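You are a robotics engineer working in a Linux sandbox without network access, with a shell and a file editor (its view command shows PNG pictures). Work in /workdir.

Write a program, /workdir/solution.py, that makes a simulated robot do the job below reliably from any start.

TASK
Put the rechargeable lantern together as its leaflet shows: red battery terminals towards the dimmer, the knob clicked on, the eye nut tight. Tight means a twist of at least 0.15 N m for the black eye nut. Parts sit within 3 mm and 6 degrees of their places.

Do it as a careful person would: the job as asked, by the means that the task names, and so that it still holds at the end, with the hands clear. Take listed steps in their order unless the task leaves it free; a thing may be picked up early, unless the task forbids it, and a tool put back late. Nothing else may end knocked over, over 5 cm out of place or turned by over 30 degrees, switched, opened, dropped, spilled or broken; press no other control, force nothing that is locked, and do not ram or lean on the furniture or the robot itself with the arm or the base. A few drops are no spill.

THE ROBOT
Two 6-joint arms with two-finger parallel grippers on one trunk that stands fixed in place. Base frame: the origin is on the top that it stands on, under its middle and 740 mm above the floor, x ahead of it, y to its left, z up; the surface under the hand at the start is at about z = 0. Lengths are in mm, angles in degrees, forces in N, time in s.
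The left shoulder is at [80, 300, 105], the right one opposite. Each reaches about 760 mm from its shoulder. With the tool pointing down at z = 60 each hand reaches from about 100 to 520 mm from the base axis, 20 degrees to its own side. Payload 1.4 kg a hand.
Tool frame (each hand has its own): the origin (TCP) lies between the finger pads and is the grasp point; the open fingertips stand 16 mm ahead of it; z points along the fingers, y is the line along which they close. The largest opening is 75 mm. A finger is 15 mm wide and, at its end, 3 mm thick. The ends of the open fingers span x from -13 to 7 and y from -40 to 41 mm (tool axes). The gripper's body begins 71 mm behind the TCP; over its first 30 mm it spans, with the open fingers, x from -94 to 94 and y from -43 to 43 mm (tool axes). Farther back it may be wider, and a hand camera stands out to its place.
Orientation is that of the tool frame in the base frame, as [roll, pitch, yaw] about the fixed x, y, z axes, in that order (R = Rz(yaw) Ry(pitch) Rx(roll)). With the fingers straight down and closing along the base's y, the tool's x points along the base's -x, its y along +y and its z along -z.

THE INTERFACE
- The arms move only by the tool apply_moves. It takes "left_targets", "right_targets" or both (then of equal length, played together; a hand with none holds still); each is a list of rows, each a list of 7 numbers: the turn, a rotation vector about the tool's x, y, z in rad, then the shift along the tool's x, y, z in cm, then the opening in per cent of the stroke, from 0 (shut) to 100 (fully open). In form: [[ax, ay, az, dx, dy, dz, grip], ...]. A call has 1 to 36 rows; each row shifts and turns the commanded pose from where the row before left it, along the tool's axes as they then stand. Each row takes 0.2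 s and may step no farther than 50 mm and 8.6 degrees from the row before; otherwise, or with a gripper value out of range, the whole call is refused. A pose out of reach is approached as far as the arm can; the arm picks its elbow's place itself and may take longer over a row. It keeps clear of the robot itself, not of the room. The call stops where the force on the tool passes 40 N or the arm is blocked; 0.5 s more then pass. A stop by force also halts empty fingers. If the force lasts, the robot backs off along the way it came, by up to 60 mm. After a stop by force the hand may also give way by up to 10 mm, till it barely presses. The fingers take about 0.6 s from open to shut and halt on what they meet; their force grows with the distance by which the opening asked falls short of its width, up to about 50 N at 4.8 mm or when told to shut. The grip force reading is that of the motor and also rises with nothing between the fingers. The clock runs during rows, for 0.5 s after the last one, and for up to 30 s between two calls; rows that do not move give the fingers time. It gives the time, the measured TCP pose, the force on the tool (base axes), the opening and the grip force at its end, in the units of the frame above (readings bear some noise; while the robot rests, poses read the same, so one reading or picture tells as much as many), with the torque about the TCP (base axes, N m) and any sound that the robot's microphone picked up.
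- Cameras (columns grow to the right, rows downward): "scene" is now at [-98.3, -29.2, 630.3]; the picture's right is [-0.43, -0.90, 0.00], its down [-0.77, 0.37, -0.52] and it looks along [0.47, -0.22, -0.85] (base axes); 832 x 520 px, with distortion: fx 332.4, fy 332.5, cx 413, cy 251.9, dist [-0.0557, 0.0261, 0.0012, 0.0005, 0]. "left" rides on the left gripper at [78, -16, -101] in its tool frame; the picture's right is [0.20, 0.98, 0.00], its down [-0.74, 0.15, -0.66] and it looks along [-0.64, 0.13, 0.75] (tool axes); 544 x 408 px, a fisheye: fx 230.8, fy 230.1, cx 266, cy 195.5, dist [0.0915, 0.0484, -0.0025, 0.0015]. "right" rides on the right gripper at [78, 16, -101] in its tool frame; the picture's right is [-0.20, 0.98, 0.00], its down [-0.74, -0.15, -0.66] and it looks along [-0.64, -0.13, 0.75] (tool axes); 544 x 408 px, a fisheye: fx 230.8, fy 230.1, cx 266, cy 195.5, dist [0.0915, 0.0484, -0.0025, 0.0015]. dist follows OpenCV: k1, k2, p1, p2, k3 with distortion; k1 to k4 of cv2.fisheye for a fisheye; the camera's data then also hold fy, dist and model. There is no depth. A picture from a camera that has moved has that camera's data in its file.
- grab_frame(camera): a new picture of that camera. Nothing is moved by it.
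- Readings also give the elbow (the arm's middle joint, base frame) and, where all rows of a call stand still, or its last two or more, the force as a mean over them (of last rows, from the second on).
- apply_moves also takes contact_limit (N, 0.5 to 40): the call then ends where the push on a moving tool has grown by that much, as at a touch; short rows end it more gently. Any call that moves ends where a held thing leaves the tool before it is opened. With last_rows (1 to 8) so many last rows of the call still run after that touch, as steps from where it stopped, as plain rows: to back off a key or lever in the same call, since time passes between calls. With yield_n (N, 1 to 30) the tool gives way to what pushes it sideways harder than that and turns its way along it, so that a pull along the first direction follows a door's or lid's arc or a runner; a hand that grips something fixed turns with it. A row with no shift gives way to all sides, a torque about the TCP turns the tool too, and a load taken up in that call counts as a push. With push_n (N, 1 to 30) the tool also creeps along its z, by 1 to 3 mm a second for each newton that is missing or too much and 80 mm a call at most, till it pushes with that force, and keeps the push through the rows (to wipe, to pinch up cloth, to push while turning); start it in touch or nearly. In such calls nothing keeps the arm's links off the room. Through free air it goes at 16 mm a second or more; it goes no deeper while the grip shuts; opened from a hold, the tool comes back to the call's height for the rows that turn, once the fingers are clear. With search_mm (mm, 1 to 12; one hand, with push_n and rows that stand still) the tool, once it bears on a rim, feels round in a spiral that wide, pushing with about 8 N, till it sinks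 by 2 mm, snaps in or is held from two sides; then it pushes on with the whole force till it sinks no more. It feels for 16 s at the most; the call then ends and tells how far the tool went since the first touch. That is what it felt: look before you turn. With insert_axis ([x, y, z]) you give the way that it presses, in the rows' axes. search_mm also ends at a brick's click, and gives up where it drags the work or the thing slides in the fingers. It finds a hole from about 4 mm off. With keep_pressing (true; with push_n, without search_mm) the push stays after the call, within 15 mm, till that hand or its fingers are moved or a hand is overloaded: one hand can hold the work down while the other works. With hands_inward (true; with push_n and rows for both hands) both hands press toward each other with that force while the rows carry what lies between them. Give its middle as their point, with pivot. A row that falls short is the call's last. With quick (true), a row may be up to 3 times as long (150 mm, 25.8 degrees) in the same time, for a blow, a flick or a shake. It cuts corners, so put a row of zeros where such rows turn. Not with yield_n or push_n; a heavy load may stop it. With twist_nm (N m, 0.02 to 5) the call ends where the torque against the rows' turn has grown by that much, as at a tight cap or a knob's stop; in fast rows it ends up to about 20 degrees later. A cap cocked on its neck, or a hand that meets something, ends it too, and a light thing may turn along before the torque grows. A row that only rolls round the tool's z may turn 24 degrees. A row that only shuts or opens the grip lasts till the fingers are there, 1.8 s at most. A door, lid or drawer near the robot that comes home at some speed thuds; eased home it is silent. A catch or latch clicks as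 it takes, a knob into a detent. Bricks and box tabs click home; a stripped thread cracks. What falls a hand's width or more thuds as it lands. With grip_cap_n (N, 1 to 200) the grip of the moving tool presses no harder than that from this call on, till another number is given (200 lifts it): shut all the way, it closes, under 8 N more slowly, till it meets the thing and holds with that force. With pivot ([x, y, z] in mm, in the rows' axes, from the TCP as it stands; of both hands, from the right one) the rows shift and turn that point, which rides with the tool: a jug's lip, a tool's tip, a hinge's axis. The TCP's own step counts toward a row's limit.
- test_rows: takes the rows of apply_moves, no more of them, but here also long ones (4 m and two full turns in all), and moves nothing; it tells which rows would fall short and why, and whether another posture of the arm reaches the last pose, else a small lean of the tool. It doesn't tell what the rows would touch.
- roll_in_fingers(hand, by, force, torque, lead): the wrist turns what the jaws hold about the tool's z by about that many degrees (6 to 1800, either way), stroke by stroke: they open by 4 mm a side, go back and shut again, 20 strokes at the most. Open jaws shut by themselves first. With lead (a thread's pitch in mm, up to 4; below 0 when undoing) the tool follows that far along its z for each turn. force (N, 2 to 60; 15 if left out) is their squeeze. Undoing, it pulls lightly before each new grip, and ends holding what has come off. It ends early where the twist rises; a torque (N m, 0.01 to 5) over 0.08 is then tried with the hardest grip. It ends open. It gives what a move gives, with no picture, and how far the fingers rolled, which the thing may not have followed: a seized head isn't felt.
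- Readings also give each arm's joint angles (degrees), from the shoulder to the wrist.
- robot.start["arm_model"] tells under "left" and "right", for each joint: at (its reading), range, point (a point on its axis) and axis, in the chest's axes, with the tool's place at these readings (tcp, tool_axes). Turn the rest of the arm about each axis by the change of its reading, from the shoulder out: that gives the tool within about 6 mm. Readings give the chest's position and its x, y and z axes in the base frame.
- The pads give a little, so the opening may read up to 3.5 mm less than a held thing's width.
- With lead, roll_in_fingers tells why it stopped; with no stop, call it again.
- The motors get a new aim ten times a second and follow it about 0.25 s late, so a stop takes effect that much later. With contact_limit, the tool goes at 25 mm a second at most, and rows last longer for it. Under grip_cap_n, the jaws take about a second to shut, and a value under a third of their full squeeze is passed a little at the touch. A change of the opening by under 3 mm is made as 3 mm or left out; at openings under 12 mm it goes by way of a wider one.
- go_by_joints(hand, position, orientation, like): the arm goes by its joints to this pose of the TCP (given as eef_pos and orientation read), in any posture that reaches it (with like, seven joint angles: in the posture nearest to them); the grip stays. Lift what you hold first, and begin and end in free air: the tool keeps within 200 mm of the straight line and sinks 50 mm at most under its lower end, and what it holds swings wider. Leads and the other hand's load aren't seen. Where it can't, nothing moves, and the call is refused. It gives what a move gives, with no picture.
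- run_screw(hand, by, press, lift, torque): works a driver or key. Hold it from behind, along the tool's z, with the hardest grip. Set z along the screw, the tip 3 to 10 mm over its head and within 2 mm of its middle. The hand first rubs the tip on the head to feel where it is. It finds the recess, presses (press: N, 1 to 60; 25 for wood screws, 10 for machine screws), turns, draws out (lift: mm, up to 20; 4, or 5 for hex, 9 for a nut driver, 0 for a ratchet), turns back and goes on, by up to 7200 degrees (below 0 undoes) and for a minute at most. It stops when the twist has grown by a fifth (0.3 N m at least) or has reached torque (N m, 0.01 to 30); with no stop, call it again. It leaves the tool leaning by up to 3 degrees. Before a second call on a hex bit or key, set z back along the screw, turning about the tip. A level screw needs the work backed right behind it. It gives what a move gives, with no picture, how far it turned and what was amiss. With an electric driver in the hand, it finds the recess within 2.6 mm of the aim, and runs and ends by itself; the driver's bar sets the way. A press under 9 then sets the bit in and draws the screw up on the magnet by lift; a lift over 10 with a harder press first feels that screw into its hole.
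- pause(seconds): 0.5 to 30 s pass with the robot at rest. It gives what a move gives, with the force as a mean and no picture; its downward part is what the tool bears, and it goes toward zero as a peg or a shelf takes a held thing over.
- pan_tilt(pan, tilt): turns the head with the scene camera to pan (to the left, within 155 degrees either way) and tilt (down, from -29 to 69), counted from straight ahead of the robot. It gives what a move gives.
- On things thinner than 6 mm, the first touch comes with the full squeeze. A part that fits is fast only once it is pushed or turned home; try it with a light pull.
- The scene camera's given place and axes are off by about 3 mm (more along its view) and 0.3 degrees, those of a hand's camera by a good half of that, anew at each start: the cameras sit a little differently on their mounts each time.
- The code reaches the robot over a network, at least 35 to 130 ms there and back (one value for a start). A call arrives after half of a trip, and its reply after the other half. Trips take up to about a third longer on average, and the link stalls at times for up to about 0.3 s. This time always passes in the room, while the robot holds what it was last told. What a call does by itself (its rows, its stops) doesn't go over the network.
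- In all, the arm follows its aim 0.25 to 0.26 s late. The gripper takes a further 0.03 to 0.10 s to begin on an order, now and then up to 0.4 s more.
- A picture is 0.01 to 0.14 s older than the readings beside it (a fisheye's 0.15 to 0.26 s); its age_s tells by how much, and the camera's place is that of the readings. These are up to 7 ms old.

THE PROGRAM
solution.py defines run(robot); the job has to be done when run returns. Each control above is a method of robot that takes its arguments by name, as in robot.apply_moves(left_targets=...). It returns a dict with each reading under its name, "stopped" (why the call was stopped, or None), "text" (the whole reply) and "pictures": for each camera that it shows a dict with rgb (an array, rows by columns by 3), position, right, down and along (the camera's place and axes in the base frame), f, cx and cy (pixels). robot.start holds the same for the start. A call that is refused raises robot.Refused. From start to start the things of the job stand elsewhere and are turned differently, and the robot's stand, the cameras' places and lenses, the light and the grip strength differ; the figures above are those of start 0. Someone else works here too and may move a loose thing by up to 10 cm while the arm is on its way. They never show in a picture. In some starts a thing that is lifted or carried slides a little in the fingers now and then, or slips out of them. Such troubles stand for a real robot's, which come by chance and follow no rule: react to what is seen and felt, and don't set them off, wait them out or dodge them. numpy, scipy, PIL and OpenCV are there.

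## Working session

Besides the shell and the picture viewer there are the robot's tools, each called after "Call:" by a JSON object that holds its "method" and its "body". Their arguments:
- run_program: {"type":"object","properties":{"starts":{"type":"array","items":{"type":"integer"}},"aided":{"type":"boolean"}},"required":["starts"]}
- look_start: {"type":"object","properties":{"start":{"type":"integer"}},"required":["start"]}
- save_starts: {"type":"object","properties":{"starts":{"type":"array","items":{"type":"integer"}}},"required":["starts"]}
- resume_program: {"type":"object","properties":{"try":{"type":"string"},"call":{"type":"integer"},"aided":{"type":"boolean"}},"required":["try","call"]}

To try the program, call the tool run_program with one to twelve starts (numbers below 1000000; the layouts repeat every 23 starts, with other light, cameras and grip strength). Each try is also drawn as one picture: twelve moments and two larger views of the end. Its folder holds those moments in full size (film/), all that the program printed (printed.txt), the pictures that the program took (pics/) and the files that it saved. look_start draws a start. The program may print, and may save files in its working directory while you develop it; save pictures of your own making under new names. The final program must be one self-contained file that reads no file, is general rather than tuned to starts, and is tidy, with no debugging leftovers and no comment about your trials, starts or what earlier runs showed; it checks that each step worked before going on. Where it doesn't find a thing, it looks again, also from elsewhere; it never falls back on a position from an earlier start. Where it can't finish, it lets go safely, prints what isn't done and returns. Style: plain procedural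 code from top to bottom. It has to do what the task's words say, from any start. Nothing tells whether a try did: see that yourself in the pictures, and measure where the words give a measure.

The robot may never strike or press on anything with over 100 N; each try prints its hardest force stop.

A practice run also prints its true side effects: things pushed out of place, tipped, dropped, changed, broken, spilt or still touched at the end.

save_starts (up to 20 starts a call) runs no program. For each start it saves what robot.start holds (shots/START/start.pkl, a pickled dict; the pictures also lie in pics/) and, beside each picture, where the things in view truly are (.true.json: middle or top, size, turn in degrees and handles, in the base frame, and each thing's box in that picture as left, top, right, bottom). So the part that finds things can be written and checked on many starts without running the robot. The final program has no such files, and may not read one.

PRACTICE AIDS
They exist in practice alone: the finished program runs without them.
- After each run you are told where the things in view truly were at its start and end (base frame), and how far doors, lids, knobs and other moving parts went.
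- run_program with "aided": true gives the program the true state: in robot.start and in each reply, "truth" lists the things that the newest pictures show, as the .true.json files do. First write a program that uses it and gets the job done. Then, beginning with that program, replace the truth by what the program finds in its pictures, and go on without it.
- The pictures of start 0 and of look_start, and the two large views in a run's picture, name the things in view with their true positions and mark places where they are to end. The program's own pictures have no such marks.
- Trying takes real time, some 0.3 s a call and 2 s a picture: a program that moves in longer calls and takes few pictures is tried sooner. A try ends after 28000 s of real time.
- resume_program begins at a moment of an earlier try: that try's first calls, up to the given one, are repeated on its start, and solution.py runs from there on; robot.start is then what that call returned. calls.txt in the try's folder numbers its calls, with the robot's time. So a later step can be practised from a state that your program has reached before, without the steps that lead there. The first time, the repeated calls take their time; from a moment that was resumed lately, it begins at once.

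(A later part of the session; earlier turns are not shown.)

View /workdir/tmp/o.png

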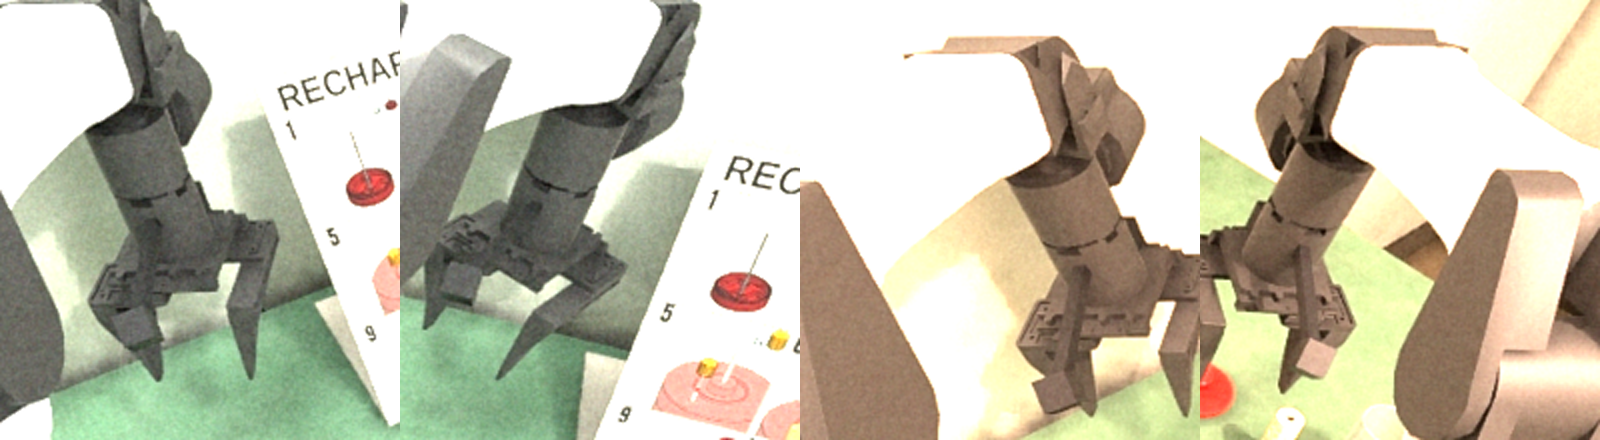

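```bash
cd /workdir/dev && ls && wc -l src/* && cat src/10_geometry* src/20_shapes*
```

```text
bl.py
bl2.py
bt.py
build.py
c1.py
c2.py
c3.py
c4.py
chk.py
cm.py
cm2.py
e1.py
e2.py
e3.py
e4.py
e5.py
ed.py
el.py
el2.py
el3.py
exp.py
exp_collect.py
exp_drop.py
fg.py
fz.py
hv.py
jl.py
kin.py
lan.py
lg
lu.py
mont.py
mv.py
ov.py
pe.py
ph.py
q1.py
rel.py
sc.py
sc2.py
sc3.py
sm
src
src_022
src_024
t1.py
t2.py
t3.py
t4.py
t5.py
t6.py
t7.py
t8.py
tb.py
tr.py
util.py
v0.py
wb.py
wrap.py
x0.py
   128 src/10_geometry.py
   174 src/20_shapes.py
   215 src/30_pictures.py
   299 src/40_estimate.py
   112 src/50_room.py
   128 src/52_fallen.py
   175 src/55_survey.py
   315 src/60_plan.py
   186 src/70_motion.py
   145 src/80_look.py
   344 src/85_handle.py
   156 src/90_run.py
  2377 total
"""Puts the rechargeable lantern together in the order of its leaflet.

The head camera finds the parts.  The hand cameras then fit each part's shape to its picture, which also
calibrates the arms.  Every part is picked, measured in the fingers, felt into its seat and checked there.
Lengths are in mm and angles in degrees; a pose is a 4 x 4 matrix in the base frame.
"""
import functools
import re

import cv2
import numpy as np
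from numpy.linalg import inv, norm
from scipy.linalg import block_diag
from scipy.ndimage import gaussian_filter1d, minimum_filter
from scipy.spatial.transform import Rotation


class Trouble(Exception):
    """A step did not work out."""


class Stuck(Exception):
    """The job cannot be finished."""


# ---------------------------------------------------------------- poses and arms

X, Y, Z = 0, 1, 2
HANDS = ("right", "left")
SIDE = {"right": 1, "left": -1}
JOINT_LOW = np.array([-148., -88, 24, -88, 2, -118])
JOINT_HIGH = np.array([173., 118, 175, 88, 178, 118])

dice = np.random.default_rng(1)


def shift(x=0., y=0., z=0.):
    place = np.stack(np.broadcast_arrays(x, y, z), -1)
    pose = np.tile(np.eye(4), place.shape[:-1] + (1, 1))
    pose[..., :3, 3] = place
    return pose


def turn(axis, degrees):
    angle = np.radians(degrees)
    pose = np.tile(np.eye(4), np.shape(angle) + (1, 1))
    i, j = (axis + 1) % 3, (axis + 2) % 3
    pose[..., i, i] = pose[..., j, j] = np.cos(angle)
    pose[..., j, i], pose[..., i, j] = np.sin(angle), -np.sin(angle)
    return pose


def twist(six):
    """The pose made of a shift and a rotation vector."""
    six = np.asarray(six, float)
    pose = shift(six[..., 0], six[..., 1], six[..., 2])
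    turns = Rotation.from_rotvec(six[..., 3:].reshape(-1, 3), degrees=True).as_matrix()
    pose[..., :3, :3] = turns.reshape(six.shape[:-1] + (3, 3))
    return pose


def untwist(pose):
    turns = Rotation.from_matrix(pose[..., :3, :3].reshape(-1, 3, 3)).as_rotvec(degrees=True)
    return np.concatenate([pose[..., :3, 3], turns.reshape(pose.shape[:-2] + (3,))], -1)


def moved(pose, points):
    return points @ np.swapaxes(pose[..., :3, :3], -1, -2) + pose[..., None, :3, 3]


def grid(*axes):
    return np.stack(np.meshgrid(*axes, indexing="ij"), -1).reshape(-1, len(axes))


def ramp(value, zero, one):
    return np.clip((value - zero) / (one - zero), 0, 1)


def heading(pose):
    return np.degrees(np.arctan2(pose[1, 0], pose[0, 0]))


def shoulder(hand):
    return np.array([60., -300 * SIDE[hand], 105])


def link_poses(hand, joints):
    """The frames of upper arm, forearm, wrist and tool."""
    q, side = np.moveaxis(joints, -1, 0), SIDE[hand]
    upper = shift(*shoulder(hand)) @ turn(Z, side * q[0]) @ shift(x=20) @ turn(Y, q[1])
    fore = upper @ shift(z=264) @ turn(Y, q[2])
    wrist = fore @ shift(-60, 0, 245) @ turn(Y, q[3])
    tool = wrist @ shift(z=74) @ turn(X, side * (q[4] - 90)) @ turn(Z, side * q[5]) @ shift(44, 0, 166.3)
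    return upper, fore, wrist, tool


def tool_pose(hand, joints):
    return link_poses(hand, joints)[-1]


def arm_joints(hand, tool):
    """The joint angles that give these tool poses; beyond reach the elbow comes out below its range."""
    side = SIDE[hand]
    wrist = (tool @ shift(-44, 0, -166.3))[..., :3, 3] - shoulder(hand)
    swing = np.degrees(np.arctan2(wrist[..., 1], wrist[..., 0]))
    local = turn(Z, -swing) @ tool
    pitch = (np.arctan2(local[..., 0, 2], local[..., 2, 2]) + .6) % (2 * np.pi) - .6
    out = norm(wrist[..., :2], axis=-1) - 20 - 74 * np.sin(pitch)
    up = wrist[..., 2] - 74 * np.cos(pitch)
    fore = np.hypot(60, 245)
    bend = np.arccos(np.clip((out ** 2 + up ** 2 - 264 ** 2 - fore ** 2) / (2 * 264 * fore), -1, 1))
    lean = np.degrees(np.arctan2(out, up) - np.arctan2(fore * np.sin(bend), 264 + fore * np.cos(bend)))
    elbow = np.degrees(bend + np.arctan2(60, 245))
    sway = np.degrees(np.arcsin(-local[..., 1, 2].clip(-1, 1)))
    roll = np.degrees(np.arctan2(local[..., 1, 0], local[..., 1, 1]))
    return np.stack([side * swing, lean, elbow, np.degrees(pitch) - lean - elbow, 90 + side * sway, side * roll], -1)


def joint_room(joints):
    """How far a posture is from the joints' limits, and from having the wrist over the shoulder."""
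    lean, elbow, pitch = np.moveaxis(np.radians(np.cumsum(joints[..., 1:4], -1)), -1, 0)
    out = 20 + 264 * np.sin(lean) + 245 * np.sin(elbow) - 60 * np.cos(elbow) + 74 * np.sin(pitch)
    return np.minimum(np.minimum(joints - JOINT_LOW, JOINT_HIGH - joints).min(-1), (out - 70) / 4)


def pointing_down(yaw, tilt):
    """The tool with its camera towards yaw; a tilt above 0 raises the camera's side."""
    return turn(Z, np.add(yaw, 180)) @ turn(Y, np.add(tilt, 180))
# ---------------------------------------------------------------- shapes of the parts and of the hand

# Each paint is a colour class and a brightness.  "blank" gives no edges, "eye" is the room that
# the nut's eye may take up, and "finger" is the robot's own.
PAINTS = {
    "table": ("table", 100), "red": ("red", 90), "dark red": ("red", 50),
    "blue": ("blue", 90), "dark blue": ("blue", 55), "yellow": ("yellow", 140), "ochre": ("yellow", 100),
    "white": ("white", 205), "grey": ("white", 130),
    "steel": ("steel", 120), "black": ("black", 25), "green": ("green", 70),
    "glass": ("glass", 120), "rim": ("glass", 150), "hole": ("hole", 20),
    "blank": ("blank", 0), "eye": ("blank", 0), "finger": ("finger", 50)}
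PAINT = {name: index for index, name in enumerate(PAINTS)}
COLOUR = np.array([colour for colour, _ in PAINTS.values()])
BRIGHTNESS = np.array([brightness for _, brightness in PAINTS.values()])
# What is shiny, pale or green has no sure colour against its background.
VAGUE = np.isin(list(PAINTS), ("steel", "glass", "rim", "white", "grey", "green", "hole", "dark blue"))

# Cross sections of a finger: z, then its span in x and in y from the pad.
FINGER = np.array([(-72, -94, 8, 3, 26), (-46, -46, 8, 2, 25), (-12, -18, 7.5, 0, 9), (16, -3, 7.5, 0, 3)])
# Its outline as the hand's camera sees it: x, y from the pad, z.
FINGER_OUTLINE = np.array([(7.1, 19.3, -41.8), (7.2, 7.1, -12.9), (7, 2.4, 14.3), (6.1, 0, 14.8), (-4.3, -.2, 14.2),
                           (-18.4, -.1, -1.8), (-41.3, 1.4, -27.7)])


def loft(rings, paints):
    """The quadrangles that join each ring of points to the next, and their paints."""
    rings = np.array(rings, float)
    ahead = np.roll(rings, -1, 1)
    faces = np.stack([rings[:-1], ahead[:-1], ahead[1:], rings[1:]], 2)
    return faces.reshape(-1, 4, 3), np.repeat([PAINT[paint] for paint in paints], rings.shape[1])


def lathe(start, *steps, at=(0, 0), sides=40):
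    """A turned shape, from (radius, z) along steps of (paint, radius, z)."""
    angle = np.arange(sides) * 2 * np.pi / sides
    circle = np.c_[np.cos(angle), np.sin(angle)]
    rings = [np.c_[circle * r + at, np.full(sides, z)] for r, z in [start] + [step[1:] for step in steps]]
    return loft(rings, [step[0] for step in steps])


def oblong(x0, x1, y0, y1, z):
    return [(x0, y0, z), (x1, y0, z), (x1, y1, z), (x0, y1, z)]


def block(x, y, half_x, half_y, start, *steps):
    """Like lathe for oblongs; the radius counts from their outline, and None closes the face."""
    rings = [oblong(x, x, y, y, z) if r is None else oblong(x - half_x - r, x + half_x + r, y - half_y - r, y + half_y + r, z)
             for r, z in [start] + [step[1:] for step in steps]]
    return loft(rings, [step[0] for step in steps])


def join(*pieces):
    return np.concatenate([piece[0] for piece in pieces]), np.concatenate([piece[1] for piece in pieces])


def posed(pose, piece):
    return moved(pose, piece[0].reshape(-1, 3)).reshape(-1, 4, 3), piece[1]


def with_seams(piece):
    """Adds the rows (face, side, face beyond that side) that edges are drawn from."""
    corners, open_sides, seams = np.round(piece[0] * 50).astype(int).tolist(), {}, []
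    for face, side in np.ndindex(len(corners), 4):
        a, b = tuple(corners[face][side]), tuple(corners[face][(side + 1) % 4])
        if a != b and (b, a) in open_sides:
            other, other_side = open_sides[b, a]
            seams += [(face, side, other), (other, other_side, face)]
        open_sides[a, b] = face, side
    return piece[0], piece[1], np.array(seams)


def spot(x, y, z, radius, paint):
    return lathe((0, z - .1), (paint, radius, z + .1), (paint, 0, z + .1), at=(x, y), sides=16)


def patch(x, y, z, half_x, half_y, paint):
    return block(x, y, half_x, half_y, (None, z - .1), (paint, 0, z + .1), (paint, None, z + .1))


def pocket(x, y, half_x, half_y):
    return block(x, y, half_x, half_y, (2.2, 4), ("dark red", 2.2, 14), ("red", 0, 14), ("dark red", 0, 4))


def hand_shape(gap):
    pieces = [block(-43, 0, 51, 43, (None, -92), ("finger", 0, -92), ("finger", 0, -62), ("finger", None, -62))]
    for side in (1, -1):
        rings = [oblong(x0 - 1.5, x1 + 1.5, *sorted(side * (gap / 2 + np.array([y0 - .6, y1 + 1]))), z)
                 for z, x0, x1, y0, y1 in FINGER]
        pieces.append(loft(rings + [[np.mean(rings[-1], 0)] * 4], ["finger"] * 4))
    return join(*pieces)


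def hand_balls(hand, gap):
    """Rows of (x, y, z, radius, radius that the robot keeps clear of itself) that fill the gripper and its camera."""
    balls = [(x, y, -76, 15, 23) for x in (-80, -56, -31, -6) for y in (-30, -10, 10, 30)]
    balls += [(-44, 0, z, 31, 31) for z in (-108, -140, -170)]
    balls += [(x, SIDE[hand] * (x + 44) * .135, -116, 11, 0) for x in (-4, 11, 26, 41, 56)]
    balls.append((84, SIDE[hand] * 17, -108, 21, 8))
    for z, count in ((14.5, 3), (6, 3), (-5, 3), (-18, 3), (-34, 3), (-52, 3), (-66, 4)):
        x0, x1, y0, y1 = (np.interp(z, FINGER[:, 0], column) for column in FINGER.T[1:])
        radius = (y1 - y0) / 2
        balls += [(x, side * (gap / 2 + y0 + radius), z, radius, radius)
                  for x in np.linspace(x0 + radius, x1 - radius, count) for side in (1, -1)]
    return np.array(balls, float)


ROD_TOP = 158.5
SHAPES = {
    "base": lathe((0, 0), ("dark red", 58, 0), ("dark red", 58, 23), ("dark red", 54.3, 23), ("dark red", 54.3, 27.5),
                  ("dark red", 52, 27.5), ("dark red", 52, 4), ("dark red", 6, 4), ("dark red", 6, 10), ("dark red", 2.9, 10),
                  ("steel", 2.9, ROD_TOP - 2), ("steel", 2, ROD_TOP), ("steel", 0, ROD_TOP)),
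    "battery": join(block(0, 0, 11, 25, (None, 0), ("dark blue", 0, 0), ("dark blue", 0, 34), ("blue", None, 34)),
                    patch(0, -17, 34.2, 8, 6, "red"), patch(0, 17, 34.2, 8, 6, "black")),
    "dimmer": join(block(0, 0, 15, 8, (None, 0), ("black", 0, 0), ("black", 0, 23.4), ("green", 0, 25), ("green", None, 25)),
                   lathe((6.9, 25), ("steel", 6.9, 34), ("steel", 3, 34), ("steel", 3, 54), ("steel", 0, 54), sides=20)),
    "deck": lathe((0, 0), ("dark red", 58, 0), ("dark red", 58, 23.3), ("red", 13.5, 23.3), ("dark red", 13.5, 35),
                  ("red", 3.8, 35), ("hole", 0, 35)),
    "knob": lathe((0, 0), ("hole", 3.2, 0), ("ochre", 8.4, 0), ("ochre", 8.4, 15), ("yellow", 0, 15), sides=24),
    "reflector": lathe((14.4, 0), ("blank", 22, 0), ("blank", 22, 7.5), ("steel", 14.4, 13), ("blank", 14.4, 0)),
    "column": lathe((0, 0), ("grey", 11.3, 0), ("grey", 11.5, 6), ("grey", 11.5, 58), ("grey", 11.3, 64),
                    ("white", 3.6, 64), ("blank", 0, 64), sides=28),
    "globe": lathe((22.6, 0), ("glass", 25, 0), ("glass", 25, 84), ("rim", 22.6, 84), ("glass", 22.6, 0)),
    "hood": lathe((0, 0), ("dark red", 22, 0), ("dark red", 22, 5), ("dark red", 40, 5), ("dark red", 40, 7.5),
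                  ("red", 14, 17), ("dark red", 14, 27), ("red", 3.6, 27), ("hole", 0, 27)),
    "nut": join(lathe((0, 0), ("black", 14, 0), ("black", 14, 15), ("black", 0, 15), sides=28),
                lathe((0, 15), ("eye", 9, 19), ("eye", 10, 26), ("eye", 0, 32), sides=8)),
    "leaflet": loft([[(0, 0, 0)] * 4, oblong(-210, 210, -96, 45, 0), oblong(-210, 210, 38, 45, 265), [(0, 42, 265)] * 4],
                    ["blank"] * 3)}
# What shows the turn of the base and the deck: more shape, and marks as (class, x, y, z) on them and what they carry.
DETAILS = {
    "base": join(pocket(0, -38, 16.25, 9.1), *[piece for x in (26, -26) for piece in (
        pocket(x, 3, 12.35, 26.3), patch(x, -11.4, 4.2, 4.45, .8, "white"), patch(x, -11.4, 4.25, .8, 4.45, "white"))]),
    "deck": spot(0, -38, 23.5, 4, "hole")}
MARKS = {"base": [("pale", 26, -11.4, 4), ("pale", -26, -11.4, 4)],
         "battery": [("blue", 0, 0, 34), ("black", 0, 17, 34)],
         "dimmer": [("green", 11, 0, 25), ("green", -11, 0, 25), ("pale", 0, 0, 52)],
         "deck": [("hole", 0, -38, 24), ("pale", 0, -51, 24)],
         "knob": [("yellow", 0, 0, 15)]}

# The room a kind takes up, as upright solids: (half x, half y, rounding, wall thickness, height).
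FULL = 1e4
BULK = {
    "base": [(0, 0, 58, 6, 29), (0, 0, 52, FULL, 14), (0, 0, 3, FULL, ROD_TOP)],
    "battery": [(11, 25, 0, FULL, 35)],
    "dimmer": [(15, 8, 0, FULL, 25), (0, 0, 7, FULL, 34), (0, 0, 3, FULL, 54)],
    "deck": [(0, 0, 58, FULL, 24), (0, 0, 27.6, 2, 27), (0, 0, 13.5, FULL, 35)],
    "knob": [(0, 0, 8.5, FULL, 15)],
    "reflector": [(0, 0, 22, FULL, 13)],
    "column": [(0, 0, 12, FULL, 64)],
    "globe": [(0, 0, 25, FULL, 84)],
    "hood": [(0, 0, 40, FULL, 9), (0, 0, 26, FULL, 14), (0, 0, 14, FULL, 27)],
    "nut": [(0, 0, 14, FULL, 15), (0, 0, 10, FULL, 31)]}
# The parts in the leaflet's order: kind, main colour and seat on the base.  The dimmer sits towards -y,
# and so does a battery's red terminal.
PARTS = {
    "base": ("base", "red", (0, 0, 0)),
    "first battery": ("battery", "blue", (26, 3, 4.5)),
    "second battery": ("battery", "blue", (-26, 3, 4.5)),
    "dimmer": ("dimmer", "dark", (0, -38, 4)),
    "deck": ("deck", "red", (0, 0, 24)),
    "knob": ("knob", "yellow", (0, -38, 48)),
    "reflector": ("reflector", "steel", (0, 0, 47)),
    "column": ("column", "white", (0, 0, 59)),
    "globe": ("globe", "glass", (0, 0, 47)),
    "hood": ("hood", "red", (0, 0, 125.5)),
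    "nut": ("nut", "black", (0, 0, 152.5))}
KIND = {name: part[0] for name, part in PARTS.items()}
BOXY = [name for name, kind in KIND.items() if kind in ("battery", "dimmer")]
MAIN_COLOUR = {name: part[1] for name, part in PARTS.items()}
SEAT = {name: shift(*part[2]) for name, part in PARTS.items()}
RADIUS = {name: np.hypot(*BULK[kind][0][:2]) + BULK[kind][0][2] for name, kind in KIND.items()}
HEIGHT = {name: max(solid[4] for solid in BULK[kind]) for name, kind in KIND.items()}
PLAIN = {kind: with_seams(shape) for kind, shape in SHAPES.items()}
DETAILED = {kind: with_seams(join(SHAPES[kind], detail)) for kind, detail in DETAILS.items()}
```

```bash
cd /workdir/dev && cat src/30_pictures* src/40_estimate*
```

```text
# ---------------------------------------------------------------- pictures

table_shades = {}


def pixels(view, points):
    """Where points in the camera's frame fall in its picture."""
    x, y, z = np.moveaxis(points, -1, 0)
    k = view["dist"]
    if view["model"] == "fisheye":
        off = np.hypot(x, y) + 1e-9
        angle = np.arctan2(off, z)
        scale = angle * np.polyval([*k[3::-1], 1], np.minimum(angle, 1.5) ** 2) / off
        u, v = x * scale, y * scale
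    else:
        x, y = x / np.maximum(z, 1), y / np.maximum(z, 1)
        r2 = np.minimum(x * x + y * y, 3)
        scale = 1 + r2 * (k[0] + r2 * (k[1] + r2 * k[4])) + 2 * (k[2] * y + k[3] * x).clip(-.01, .01)
        u, v = x * scale + k[3] * r2, y * scale + k[2] * r2
    return np.stack([u * view["f"] + view["cx"], v * view["fy"] + view["cy"]], -1)


def rays(view, uv):
    """The unit rays through these pixels, in the camera's frame."""
    focal, centre = np.array([view["f"], view["fy"]]), np.array([view["cx"], view["cy"]])
    flat = (uv - centre) / focal
    if view["model"] == "fisheye":
        off = norm(flat, axis=-1, keepdims=True) + 1e-9
        angles = np.linspace(0, 1.5, 300)
        angle = np.interp(off, angles * np.polyval([*view["dist"][3::-1], 1], angles ** 2), angles)
        return np.concatenate([np.sin(angle) * flat / off, np.cos(angle)], -1)
    ray = np.concatenate([flat, np.ones_like(flat[..., :1])], -1)
    for _ in range(5):
        ray[..., :2] += (uv - pixels(view, ray * 100)) / focal
    return ray / norm(ray, axis=-1, keepdims=True)


def sample(image, uv):
    """The image at these pixels, and 0 beyond its border."""
    flat = np.float32(uv).reshape(-1, 2).clip(-9, 9999)
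    padded = np.resize(flat, (len(flat) // 1000 + 1, 1000, 2))
    values = cv2.remap(image, padded, None, cv2.INTER_LINEAR)
    return values.reshape((-1,) + image.shape[2:])[:len(flat)].reshape(uv.shape[:-1] + image.shape[2:])


def colour_classes(camera, rgb):
    """How much each pixel is of each colour, whatever the light; the green table is the grey card."""
    image = rgb.astype(np.float32)
    bare = image[(image[..., 1] > image[..., 0] * 1.1 + 3) & (image[..., 1] > image[..., 2] * 1.1 + 3)]
    shades = table_shades.setdefault(camera, [])
    shades.append(np.r_[np.median(bare, 0) * len(bare), len(bare)] if len(bare) else np.r_[100, 127, 97, 1])
    total = np.sum(shades, 0)
    image *= np.float32([100, 127, 97] / total[:3] * total[3])
    r, g, b = cv2.GaussianBlur(image, (0, 0), .6).transpose(2, 0, 1)
    warm, sunny, light = (r - g) / (r + g + 12), (g - b) / (g + b + 12), (r + g + b) / 3
    blue = ramp(sunny, 0, -.18) * ramp(warm + 4 * sunny, 0, -.1) * ramp(light, 12, 25)
    red = ramp(warm, .08, .3) * ramp(sunny, .5, .3) * (1 - blue)
    yellow = ramp(sunny, .22, .42) * ramp(warm, -.06, .02) * ramp(warm, .45, .3) * ramp(light, 35, 55)
    table = ramp((sunny - warm) / 2, .045, .095) * (1 - yellow)
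    plain = (1 - red) * (1 - blue) * (1 - yellow)
    black = ramp(light, 75, 45) * plain * np.maximum(1 - table, ramp(light, 45, 30))
    green = ramp(-warm, .13, .24) * ramp(sunny, .08, .16) * ramp(light, 20, 35)
    return {
        "image": image, "red": red, "yellow": yellow, "blue": blue, "table": table, "steel": plain * (1 - table),
        "black": black, "green": green, "dark": np.maximum(black, green),
        "white": ramp(light, 85, 150) * (1 - red) * (1 - table) * (1 - blue),
        "glass": ramp(sunny, .115, .07) * ramp(light, 60, 90) * (1 - red) * (1 - blue),
        "hole": ramp(r / (cv2.blur(r, (15, 15)) + 5), .7, .35),
        "pale": ramp(g - cv2.blur(g, (15, 15)), 5, 50)}


def normals(faces):
    return np.cross(faces[:, 2] - faces[:, 0], faces[:, 3] - faces[:, 1])


def cast(faces, directions):
    """The nearest face that each ray from the origin meets (or -1), and its distance."""
    normal = normals(faces)
    offset = (normal * faces[:, 0]).sum(1)
    facing = np.flatnonzero(offset < 0)
    walls = np.float32(np.cross(faces[facing], np.roll(faces[facing], -1, 1)))
    within = np.ones((len(directions), len(facing)), bool)
    for side in range(4):
        within &= np.float32(directions) @ walls[:, side].T <= 0
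    ray, hit = np.nonzero(within)
    hit = facing[hit]
    distance = offset[hit] / np.minimum((normal[hit] * directions[ray]).sum(1), -1e-9)
    order = np.argsort(-distance)
    face, depth = np.full(len(directions), -1), np.full(len(directions), np.inf)
    face[ray[order]], depth[ray[order]] = hit[order], distance[order]
    return face, depth


def render(view, faces):
    """A coarse cast for the whole picture: for each pixel the face that shows (or -1), and its distance."""
    height, width = view["rgb"].shape[:2]
    lattice = grid(np.arange(1.5, height + 1, 4), np.arange(1.5, width + 1, 4))[:, ::-1]
    coarse = np.reshape(cast(faces, rays(view, lattice)), (2, (height + 3) // 4, -1))
    face, depth = coarse.repeat(4, 1).repeat(4, 2)[:, :height, :width]
    return np.int32(face), np.float32(depth.clip(0, 1e4))


def stencil(view, shape, pose):
    """Points of a shape that the camera sees, by colour class, and points just round its outline."""
    faces, paint = posed(inv(view["pose"]) @ pose, shape)
    uv = pixels(view, faces.reshape(-1, 3))
    low, high = uv.min(0), uv.max(0)
    pad = 2 + .14 * (high - low)
    directions = rays(view, grid(*np.linspace(low - pad, high + pad, 36).T))
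    face, depth = cast(faces, directions)
    beside, near = (minimum_filter(depth.reshape(36, 36), size).ravel() for size in (3, 7))
    colour = np.where(face >= 0, COLOUR[paint[face]], np.where(np.isinf(beside) & np.isfinite(near), "around", "blank"))
    points = moved(view["pose"], directions * np.where(face >= 0, depth, np.minimum(near, 1e4))[:, None])
    return {name: points[colour == name] for name in sorted(set(colour) - {"blank", "hole"})}


def likeness(view, groups, main_colour, shifts):
    """How well a stencil agrees with the picture at each of these shifts, from 0 to 1."""
    inside, total, around, shown = 0, 1e-9, 0, 1
    for colour, points in groups.items():
        weight = len(points) ** .5
        points = points[np.linspace(0, len(points) - 1, min(len(points), int(6 + 2 * weight))).astype(int)]
        uv = pixels(view, moved(inv(view["pose"]), points + shifts[:, None]))
        clear = sample(view["clear"], uv)
        seen = clear.sum(1) + 1e-9
        if colour == "around":
            fits = (1 - sample(view[main_colour], uv)) * (.6 + .4 * sample(view["table"], uv))
            around = (fits * clear).sum(1) / seen
        else:
            inside += weight * (sample(view[colour], uv) * clear).sum(1) / len(points)
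            total += weight * seen / len(points)
        if colour in ("around", main_colour):
            shown = shown * ramp(seen / len(points), .15, .6)
    return inside / total * around * shown + np.zeros(len(shifts))


def match(view, shape, main_colour, pose, reach, step, turns=(0,), taken=()):
    """The best likeness of a shape on the table within reach of a pose, and the pose that gives it."""
    best = (-1, pose)
    for _ in range(3):
        line = np.arange(-int(reach / step), int(reach / step) + 1) * step
        shifts = grid(line, line, [0])
        shifts = shifts[norm(shifts, axis=1) <= reach + 1e-6]
        free = np.ones(len(shifts))
        for place, room in taken:
            free *= norm((pose[:3, 3] + shifts - place)[:, :2], axis=1) > room
        best = (-1, pose)
        for degrees in turns:
            turned = shift(*pose[:3, 3]) @ turn(Z, degrees) @ shift(*-pose[:3, 3]) @ pose
            scores = likeness(view, stencil(view, shape, turned), main_colour, shifts) * free
            if scores.max() > best[0]:
                best = scores.max(), shift(*shifts[scores.argmax()]) @ turned
        if best[0] < .15:
            break
        pose, reach, step = best[1], 1.5 * step, step / 2
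        if len(turns) > 1:
            turns = np.array([-.5, 0, .5]) * (turns[1] - turns[0])
    return best


def outline(view, shape, local, others):
    """Points along the edges of a shape that should show, with the paints on their two sides."""
    faces, paint = posed(local, shape)
    facing = (normals(faces) * faces[:, 0]).sum(1) < 0
    face, side, beyond = shape[2].T
    keep = facing[face] & (COLOUR[paint[face]] != "blank") & (~facing[beyond] | (paint[face] < paint[beyond]))
    face, side = face[keep], side[keep]
    a, b = faces[face, side], faces[face, (side + 1) % 4]
    lengths = norm(pixels(view, a) - pixels(view, b), axis=1).clip(1e-6, 300)
    ends = np.r_[0, np.cumsum(lengths)]
    along = np.arange(.5, ends[-1], max(1.5, ends[-1] / 900))
    edge = np.searchsorted(ends, along) - 1
    share = (along - ends[edge]) / lengths[edge]
    share = share / (share + (1 - share) * (norm(b, axis=1) / norm(a, axis=1))[edge])
    points = a[edge] + (b - a)[edge] * share[:, None]
    uv, far = pixels(view, points), norm(points, axis=1)
    tangent = pixels(view, points + (b - a)[edge] * 1e-3) - uv
    outward = tangent[:, ::-1] * [-1, 1] / (norm(tangent, axis=1, keepdims=True) + 1e-12)
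    all_faces, all_paint = join((faces, paint), *others)
    hit, depth = cast(all_faces, rays(view, np.concatenate([uv + off * outward for off in (-.15, .15, -1.2, 1.2)])))
    hit, depth = hit.reshape(4, -1), depth.reshape(4, -1)
    sides = np.append(all_paint, PAINT["table"])[hit]
    keep = (abs(depth[0] - far) < 12) & (depth[:2].max(0) > far - 2) & (sides[0] == paint[face[edge]]) & (sides[0] != sides[1])
    broad = np.where(COLOUR[sides[0]] == COLOUR[sides[1]], sides[2:] == sides[:2], COLOUR[sides[2:]] == COLOUR[sides[:2]])
    keep &= broad.all(0) & (sides[1] != PAINT["finger"])
    keep &= (uv > 5).all(1) & (uv < np.array(view["rgb"].shape[1::-1]) - 6).all(1) & (points[:, Z] > .3 * far)
    rim = (hit[1] < 0) | (hit[1] >= len(faces))
    return moved(inv(local), points[keep]), outward[keep], sides[:2, keep], rim[keep]


def find_edges(view, uv, outward, sides, reach):
    """How far out from each point its edge lies in the picture, in pixels, and how sure that is."""
    def falling(profile, width):
        return -gaussian_filter1d(profile, width, axis=1, order=1, mode="nearest")

    offsets = np.arange(-reach - 4, reach + 4.1, .5)
    lines = uv[:, None] + offsets[:, None] * outward[:, None]
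    lines = np.stack([lines + across * (outward[:, ::-1] * [-1, 1])[:, None] for across in (-1, 0, 1)])
    rgb, row = sample(view["image"], lines).mean(0), np.arange(len(uv))
    inner, outer = COLOUR[sides]
    profile = np.zeros(rgb.shape[:2])
    for colour in sorted((set(inner) | set(outer)) - {"table", "blank"}):
        profile += sample(view[colour], lines).mean(0) * (1. * (inner == colour) - (outer == colour))[:, None]
    shaded = inner == outer
    profile[shaded] = (rgb.mean(2) * np.sign(BRIGHTNESS[sides[0]] - BRIGHTNESS[sides[1]])[:, None] / 90)[shaded]
    fall = falling(profile, 1.6)
    vague = VAGUE[sides[0]] & ~shaded
    fall[vague] = (fall.clip(0) + .45 * norm(falling(rgb, 1.6), axis=2) / (rgb.mean(2) + 30))[vague]
    fall *= (fall >= np.roll(fall, 1, 1)) & (fall > np.roll(fall, -1, 1)) & (abs(offsets) <= reach + .5)
    at = np.argmax(fall * np.exp(-.5 * (offsets / reach) ** 2), 1).clip(7, len(offsets) - 8)
    sure = ramp(fall[row, at], .012, .07) * np.where(shaded, .3, 1)
    fall = falling((rgb * (rgb[row, at - 4] - rgb[row, at + 4])[:, None]).sum(2), 1.2)
    at += np.argmax(fall[row[:, None], at[:, None] + np.arange(-3, 4)], 1) - 3
    before, peak, after = (fall[row, at + step] for step in (-1, 0, 1))
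    return offsets[at] + np.clip(.25 * (before - after) / np.minimum(before - 2 * peak + after, -1e-6), -.5, .5), sure
# ---------------------------------------------------------------- where the parts and the hands truly are

# One Kalman filter holds each part's pose error and each arm's errors: six steady joint offsets,
# six that change with the posture, and the camera's place on the hand.
SLOTS = {hand: np.arange(18) + 18 * index for index, hand in enumerate(HANDS)}
SLOTS.update({name: np.arange(6) + 36 + 6 * index for index, name in enumerate(PARTS)})
UNKNOWNS = 36 + 6 * len(PARTS)
POSTURE_SPREAD = .2
ARM_SPREAD = np.r_[[2.] * 6, [POSTURE_SPREAD] * 6, [1.8] * 3, [.25] * 3]
SEATED_SPREAD = np.array([.6, .6, 1, .5, .5, 2])
BACKLASH = np.array([.15, .04, .02, .04, .02, .04])  # degrees by which a link trails its motor's reading

covariance = np.zeros((UNKNOWNS, UNKNOWNS))
arms = {}    # per hand: joints, finger gap, errors, camera mount, command
things = {}  # per part: what it is on (a hand, the base, or None for the table), its pose on that, if its turn is known


def located(name, change=np.zeros(UNKNOWNS)):
    """The pose of a part, or of a hand as its camera has it, with the unknowns changed by so much."""
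    own = change[..., SLOTS[name]]
    if name in HANDS:
        errors = arms[name]["errors"] + own
        return tool_pose(name, arms[name]["joints"] + errors[..., :6] + errors[..., 6:12]) @ twist(errors[..., 12:])
    pose, parent = things[name]["pose"] @ twist(own), things[name]["on"]
    return located(parent, change) @ pose if parent else pose


def offsets(hand):
    return arms[hand]["errors"][:6] + arms[hand]["errors"][6:12]


def true_joints(hand):
    return arms[hand]["joints"] + offsets(hand)


def true_tool(hand):
    return tool_pose(hand, true_joints(hand))


def note_joints(hand, tool):
    """Takes a new reading, which the links trail; the offsets that depend on the posture fade as the arm travels."""
    read, slots = arm_joints(hand, tool), SLOTS[hand][6:12]
    joints = np.clip(arms[hand]["trail"], read - BACKLASH, read + BACKLASH)
    kept = np.exp(-max(0, abs(joints - arms[hand]["joints"]).max() - .1) / 60)
    arms[hand].update(joints=joints, trail=joints)
    arms[hand]["errors"][6:12] *= kept
    covariance[slots] *= kept
    covariance[:, slots] *= kept
    covariance[slots, slots] += POSTURE_SPREAD ** 2 * (1 - kept ** 2)


def doubt(name, spread):
    covariance[SLOTS[name], SLOTS[name]] += np.square(spread)


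def assume(name, parent, pose, spread):
    """Starts a part's estimate anew."""
    things[name] = {"turn known": False, **things.get(name, {}), "on": parent, "pose": pose}
    covariance[SLOTS[name]] = covariance[:, SLOTS[name]] = 0
    doubt(name, spread)


def assume_on_table(name, pose, spread, turn_spread):
    up = abs(pose[Z, :3])
    assume(name, None, pose, np.r_[spread * (1 - up) + .1, turn_spread * up + .1])


def respin(name, degrees):
    """Turns a part's estimate about its own axis, and takes that turn as roughly known."""
    slots, spin = SLOTS[name], np.kron(np.eye(2), turn(Z, -degrees)[:3, :3])
    spin[5] = 0
    covariance[slots] = spin @ covariance[slots]
    covariance[:, slots] = covariance[:, slots] @ spin.T
    doubt(name, [0, 0, 0, 0, 0, 6])
    things[name].update({"pose": things[name]["pose"] @ turn(Z, degrees), "turn known": True})


def parts_on(parent):
    return [name for name, thing in things.items() if thing["on"] == parent]


def carried_with(name):
    """The parts that count as one body with the base, once the deck hides its inside."""
    return [part for part in parts_on(name) if KIND[part] != "battery"] if "deck" in parts_on(name) else []


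def shape_of(name):
    """The shape to fit, with its seams."""
    def own(part):
        detailed = KIND[part] in DETAILED and things[part]["turn known"] and not carried_with(part)
        return (DETAILED if detailed else PLAIN)[KIND[part]]

    shapes = [own(name)] + [(*posed(things[part]["pose"], own(part)), own(part)[2]) for part in carried_with(name)]
    firsts = np.cumsum([0] + [len(shape[0]) for shape in shapes])
    return *join(*shapes), np.concatenate([shape[2] + [first, 0, first] for shape, first in zip(shapes, firsts)])


def whole_shape(name):
    return join(PLAIN[KIND[name]], *[posed(things[part]["pose"], PLAIN[KIND[part]]) for part in parts_on(name)])


def middle(name):
    return moved(located(name), np.array([[0, 0, min(HEIGHT[name], 60) / 2]]))[0]


def camera_pose(picture):
    return np.r_[np.c_[picture["right"], picture["down"], picture["along"], picture["position"]], [[0, 0, 0, 1]]]


def hand_view(hand, picture):
    """A hand camera's picture with its colour classes, and where neither fingers nor load hide the scene."""
    arm = arms[hand]
    arm["trail"] = picture.get("joints", arm["joints"])
    note_joints(hand, camera_pose(picture) @ inv(arm["mount"]))
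    view = {**picture, **colour_classes(hand, picture["rgb"])}
    view.update(camera=hand, joints=arm["joints"], pose=located(hand) @ arm["mount"])
    view["hand"] = posed(inv(view["pose"]) @ true_tool(hand), hand_shape(arm["gap"]))
    load = [posed(inv(view["pose"]) @ located(name), whole_shape(name)) for name in parts_on(hand)]
    view["clear"] = cv2.blur(np.float32(render(view, join(view["hand"], *load)[0])[0] < 0), (5, 5))
    return view


def neighbours(view, name):
    """The shapes, in the camera's frame, that may hide a part or show behind it."""
    def cone(part):
        centre = moved(inv(view["pose"]) @ located(part), np.array([[0, 0, HEIGHT[part] / 2]]))[0]
        return centre / norm(centre), np.arcsin(min(1, np.hypot(RADIUS[part], HEIGHT[part] / 2) / norm(centre)))

    axis, width = cone(name)
    others = [part for part in things if part not in [name, *carried_with(name)]]
    near = [part for part in others if np.arccos(min(1, cone(part)[0] @ axis)) < width + cone(part)[1]]
    return [view["hand"]] + [posed(inv(view["pose"]) @ located(part), PLAIN[KIND[part]]) for part in near]


def expected(view, name, change):
    """A part's pose in the camera's frame, how that follows the unknowns, and its covariance."""
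    changes = change + np.r_[np.zeros((1, UNKNOWNS)), 1e-3 * np.eye(UNKNOWNS)]
    local = inv(located(view["camera"], changes) @ arms[view["camera"]]["mount"]) @ located(name, changes)
    slope = untwist(inv(local[0]) @ local[1:]).T / 1e-3
    ray = inv(local[0])[:3, 3]
    size = max(RADIUS[name], HEIGHT[name] / 2)
    shape_error = block_diag(np.eye(3) * (.1 + norm(ray) / 1500) ** 2 + np.outer(ray, ray) * (.15 / size) ** 2,
                             np.eye(3) * (.1 + 12 / size) ** 2)
    return local[0], slope, slope @ covariance @ slope.T + shape_error


def robust_step(rows, off, sure, reach, prior, ahead, step):
    """The change that best closes the gaps to the edges found, heeding those less that disagree; and what it then knows."""
    for width in np.geomspace(reach, max(.5, reach / 3), 6):
        weight = sure / (1 + ((off - rows @ step) / width) ** 2) ** 2 / max(.6, width / 2) ** 2
        knowledge = rows.T @ (rows * weight[:, None]) + prior
        step = np.linalg.solve(knowledge, rows.T @ (off * weight) - prior @ ahead)
    return step, knowledge


def align_camera(hand, picture):
    """Measures how a camera sits on its hand by the outline of the open fingers."""
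    def seen(errors, along):
        edge = np.array([np.interp(along, range(len(FINGER_OUTLINE)), column) for column in FINGER_OUTLINE.T]).T
        points = np.concatenate([(edge + [0, arms[hand]["gap"] / 2, 0]) * [1, side, 1] for side in (1, -1)])
        return pixels(view, moved(inv(twist(errors) @ arms[hand]["mount"]), points))

    view, errors = {**picture, **colour_classes(hand, picture["rgb"])}, np.zeros(6)
    along = grid(range(len(FINGER_OUTLINE) - 1), np.arange(.1, 1, .1)).sum(1)
    sides = np.tile([[PAINT["steel"]], [PAINT["table"]]], 2 * len(along))
    for reach in (9, 6, 4, 2.5, 1.5):
        uv = seen(errors, along)
        tangent = (seen(errors, along + 1e-3) - uv) * np.repeat([1, -1], len(along))[:, None]
        outward = tangent[:, ::-1] * [-1, 1] / norm(tangent, axis=1, keepdims=True)
        off, sure = find_edges(view, uv, outward, sides, reach)
        rows = ((seen(errors + 1e-3 * np.eye(6), along) - uv) * outward).sum(2).T / 1e-3
        step, knowledge = robust_step(rows, off, sure, reach, np.diag(ARM_SPREAD[12:] ** -2), errors, np.zeros(6))
        errors = errors + step
    if np.mean((abs(off - rows @ step) < .7) & (sure > .25)) > .65:
        slots = SLOTS[hand][12:]
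        arms[hand]["errors"][12:] = errors
        covariance[np.ix_(slots, slots)] = inv(knowledge) + np.diag([.4, .4, .4, .05, .05, .05]) ** 2


def fit(view, name, guess, reach):
    """Draws a part's edges onto the picture's, from a guess in the camera's frame; None if too few show."""
    shape, others = shape_of(name), neighbours(view, name)
    local, change, bias = guess, np.zeros(UNKNOWNS), 0
    nudges = twist(1e-3 * np.eye(6))
    for reach in np.geomspace(reach, 1.5, 3 + int(reach / 2.5)):
        pose, slope, spread = expected(view, name, change)
        ahead = slope @ change + untwist(inv(pose) @ local)
        points, outward, sides, rim = outline(view, shape, local, others)
        if len(points) < 12:
            return None
        uv = pixels(view, moved(local, points))
        off, sure = find_edges(view, uv, outward, sides, reach)
        rows = np.c_[((pixels(view, moved(local @ nudges, points)) - uv) * outward).sum(2).T / 1e-3, rim]
        prior = block_diag(inv(spread), 1 / .25 ** 2)
        step, knowledge = robust_step(rows, off, sure, reach, prior, np.r_[ahead, 0], np.r_[np.zeros(6), bias])
        local, bias, ahead = local @ twist(step[:6]), step[6], ahead + step[:6]
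        gain = covariance @ slope.T @ inv(spread)
        change = gain @ ahead
    plain = COLOUR[sides[0]] != COLOUR[sides[1]]
    agrees = (abs(off - rows @ step) < 1.2) & (sure > .25)
    return {"local": local, "change": change, "learnt": gain @ (spread - inv(knowledge)[:6, :6]) @ gain.T,
            "surprise": ahead @ inv(spread) @ ahead, "quality": (agrees & plain).sum() / (plain.sum() + 6)}


def merit(result):
    return result["quality"] - result["surprise"] / 150 if result else 0


def accept(view, result):
    covariance[:] -= (result["learnt"] + result["learnt"].T) / 2
    for hand in HANDS:
        arms[hand]["errors"] += result["change"][SLOTS[hand]]
    for name, thing in things.items():
        thing["pose"] = thing["pose"] @ twist(result["change"][SLOTS[name]])
    view["pose"] = located(view["camera"]) @ arms[view["camera"]]["mount"]


def marked_turn(view, name, local):
    """By how much the base or the deck must turn for its marks to lie where they show; None if another turn may fit too."""
    turns, score, hidden = np.arange(-180, 180, 1.5), 0, 0
    if inv(local)[Z, 3] < .55 * norm(local[:3, 3]):
        return None
    for part in carried_with(name) or [name] + parts_on(name):
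        pose = local @ turn(Z, turns) @ inv(located(name)) @ located(part)
        for colour, *place in MARKS.get(KIND[part], ()):
            uv = pixels(view, moved(pose, place + grid([-2, 0, 2], [-2, 0, 2], [0])))
            score = score + (sample(view[colour], uv) * sample(view["clear"], uv)).mean(1) ** .5
            hidden = np.maximum(hidden, 1 - sample(view["clear"], uv).mean(1))
    best = score.argmax()
    rival = (score + .6 * hidden)[abs((turns - turns[best] + 180) % 360 - 180) > 30].max()
    return turns[best] if score[best] > max(.9, rival + .2) else None


def taken_places(name):
    return [(located(part)[:3, 3], .8 * RADIUS[part]) for part in parts_on(None) if part != name and "seen" in things[part]]


def sight(view, name, far=False):
    """Finds a part on the table in a hand's picture, near its expected place or far round it."""
    local, _, spread = expected(view, name, np.zeros(UNKNOWNS))
    reach = 130 if far else 4 + 3 * np.sqrt(np.trace(spread[:3, :3]))
    boxy, turns = name in BOXY, (0,)
    if boxy:
        turns = np.arange(0, 360, 20) if far or not things[name]["turn known"] else (-8, 0, 8)
    step = max(1.5, min(RADIUS[name] / 5, reach / 3), reach / 28)
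    score, pose = match(view, whole_shape(name), MAIN_COLOUR[name], located(name), reach, step, turns, taken_places(name))
    if score < .3:
        return False
    guess, before = inv(view["pose"]) @ pose, (dict(things[name]), covariance.copy())
    pixel_reach = np.clip(3 + np.radians(np.sqrt(np.trace(spread[3:, 3:]))) * HEIGHT[name] * view["f"] / norm(local[:3, 3]), 4, 16)
    if boxy and not things[name]["turn known"]:
        respin(name, heading(inv(located(name)) @ pose))
    result = None if far else fit(view, name, guess, pixel_reach)
    # What surprises has been moved; where that does not explain it either, the arm is not where it was thought to be.
    if far or result and result["surprise"] > 30:
        things[name]["turn known"] &= boxy or bool(norm((pose - located(name))[:3, 3]) < 8)
        assume_on_table(name, pose, 15, 10)
        result = fit(view, name, guess, pixel_reach)
    if result and result["surprise"] > 30 and result["quality"] > .8:
        doubt(view["camera"], ARM_SPREAD * (np.arange(18) < 6))
        result = fit(view, name, guess, pixel_reach)
    if result and name in DETAILS and not (parts_on(name) and things[name]["turn known"]):
        degrees = marked_turn(view, name, result["local"])
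        if degrees is not None and (abs(degrees) > 10 or not things[name]["turn known"]):
            respin(name, degrees)
            result = fit(view, name, result["local"] @ turn(Z, degrees), 3)
    if not result or result["quality"] < .5 or result["surprise"] > 40:
        things[name], covariance[:] = before
        return False
    accept(view, result)
    things[name]["seen"] = True
    room["clutter"] = [piece for piece in room["clutter"] if distance(middle(name), [piece]) > 0]
    return True


def refine(view, name, reach=4):
    """Fits a part that is held or already in place, from where it is expected."""
    result = fit(view, name, inv(view["pose"]) @ located(name), reach)
    if not result or result["quality"] < .45 or result["surprise"] > 30:
        return False
    accept(view, result)
    return True


def sits(view, name):
    """Whether a part on the base shows within the allowed play of its place."""
    before = covariance.copy()
    doubt(name, [1.5, 1.5, 2, 2.5, 2.5, 2.5])
    result = fit(view, name, inv(view["pose"]) @ located(name), 6)
    covariance[:] = before
    if merit(result) < (.72 if name in BOXY else .45):
        return False
    error = result["change"][SLOTS[name]]
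    return norm(error[:3]) < 3 and norm(error[3:5]) < 6


def in_view(view, name):
    centre = moved(inv(view["pose"]), middle(name)[None])
    return norm(centre) < 360 and centre[0, Z] > .55 * norm(centre) and sample(view["clear"], pixels(view, centre))[0] > .5
```

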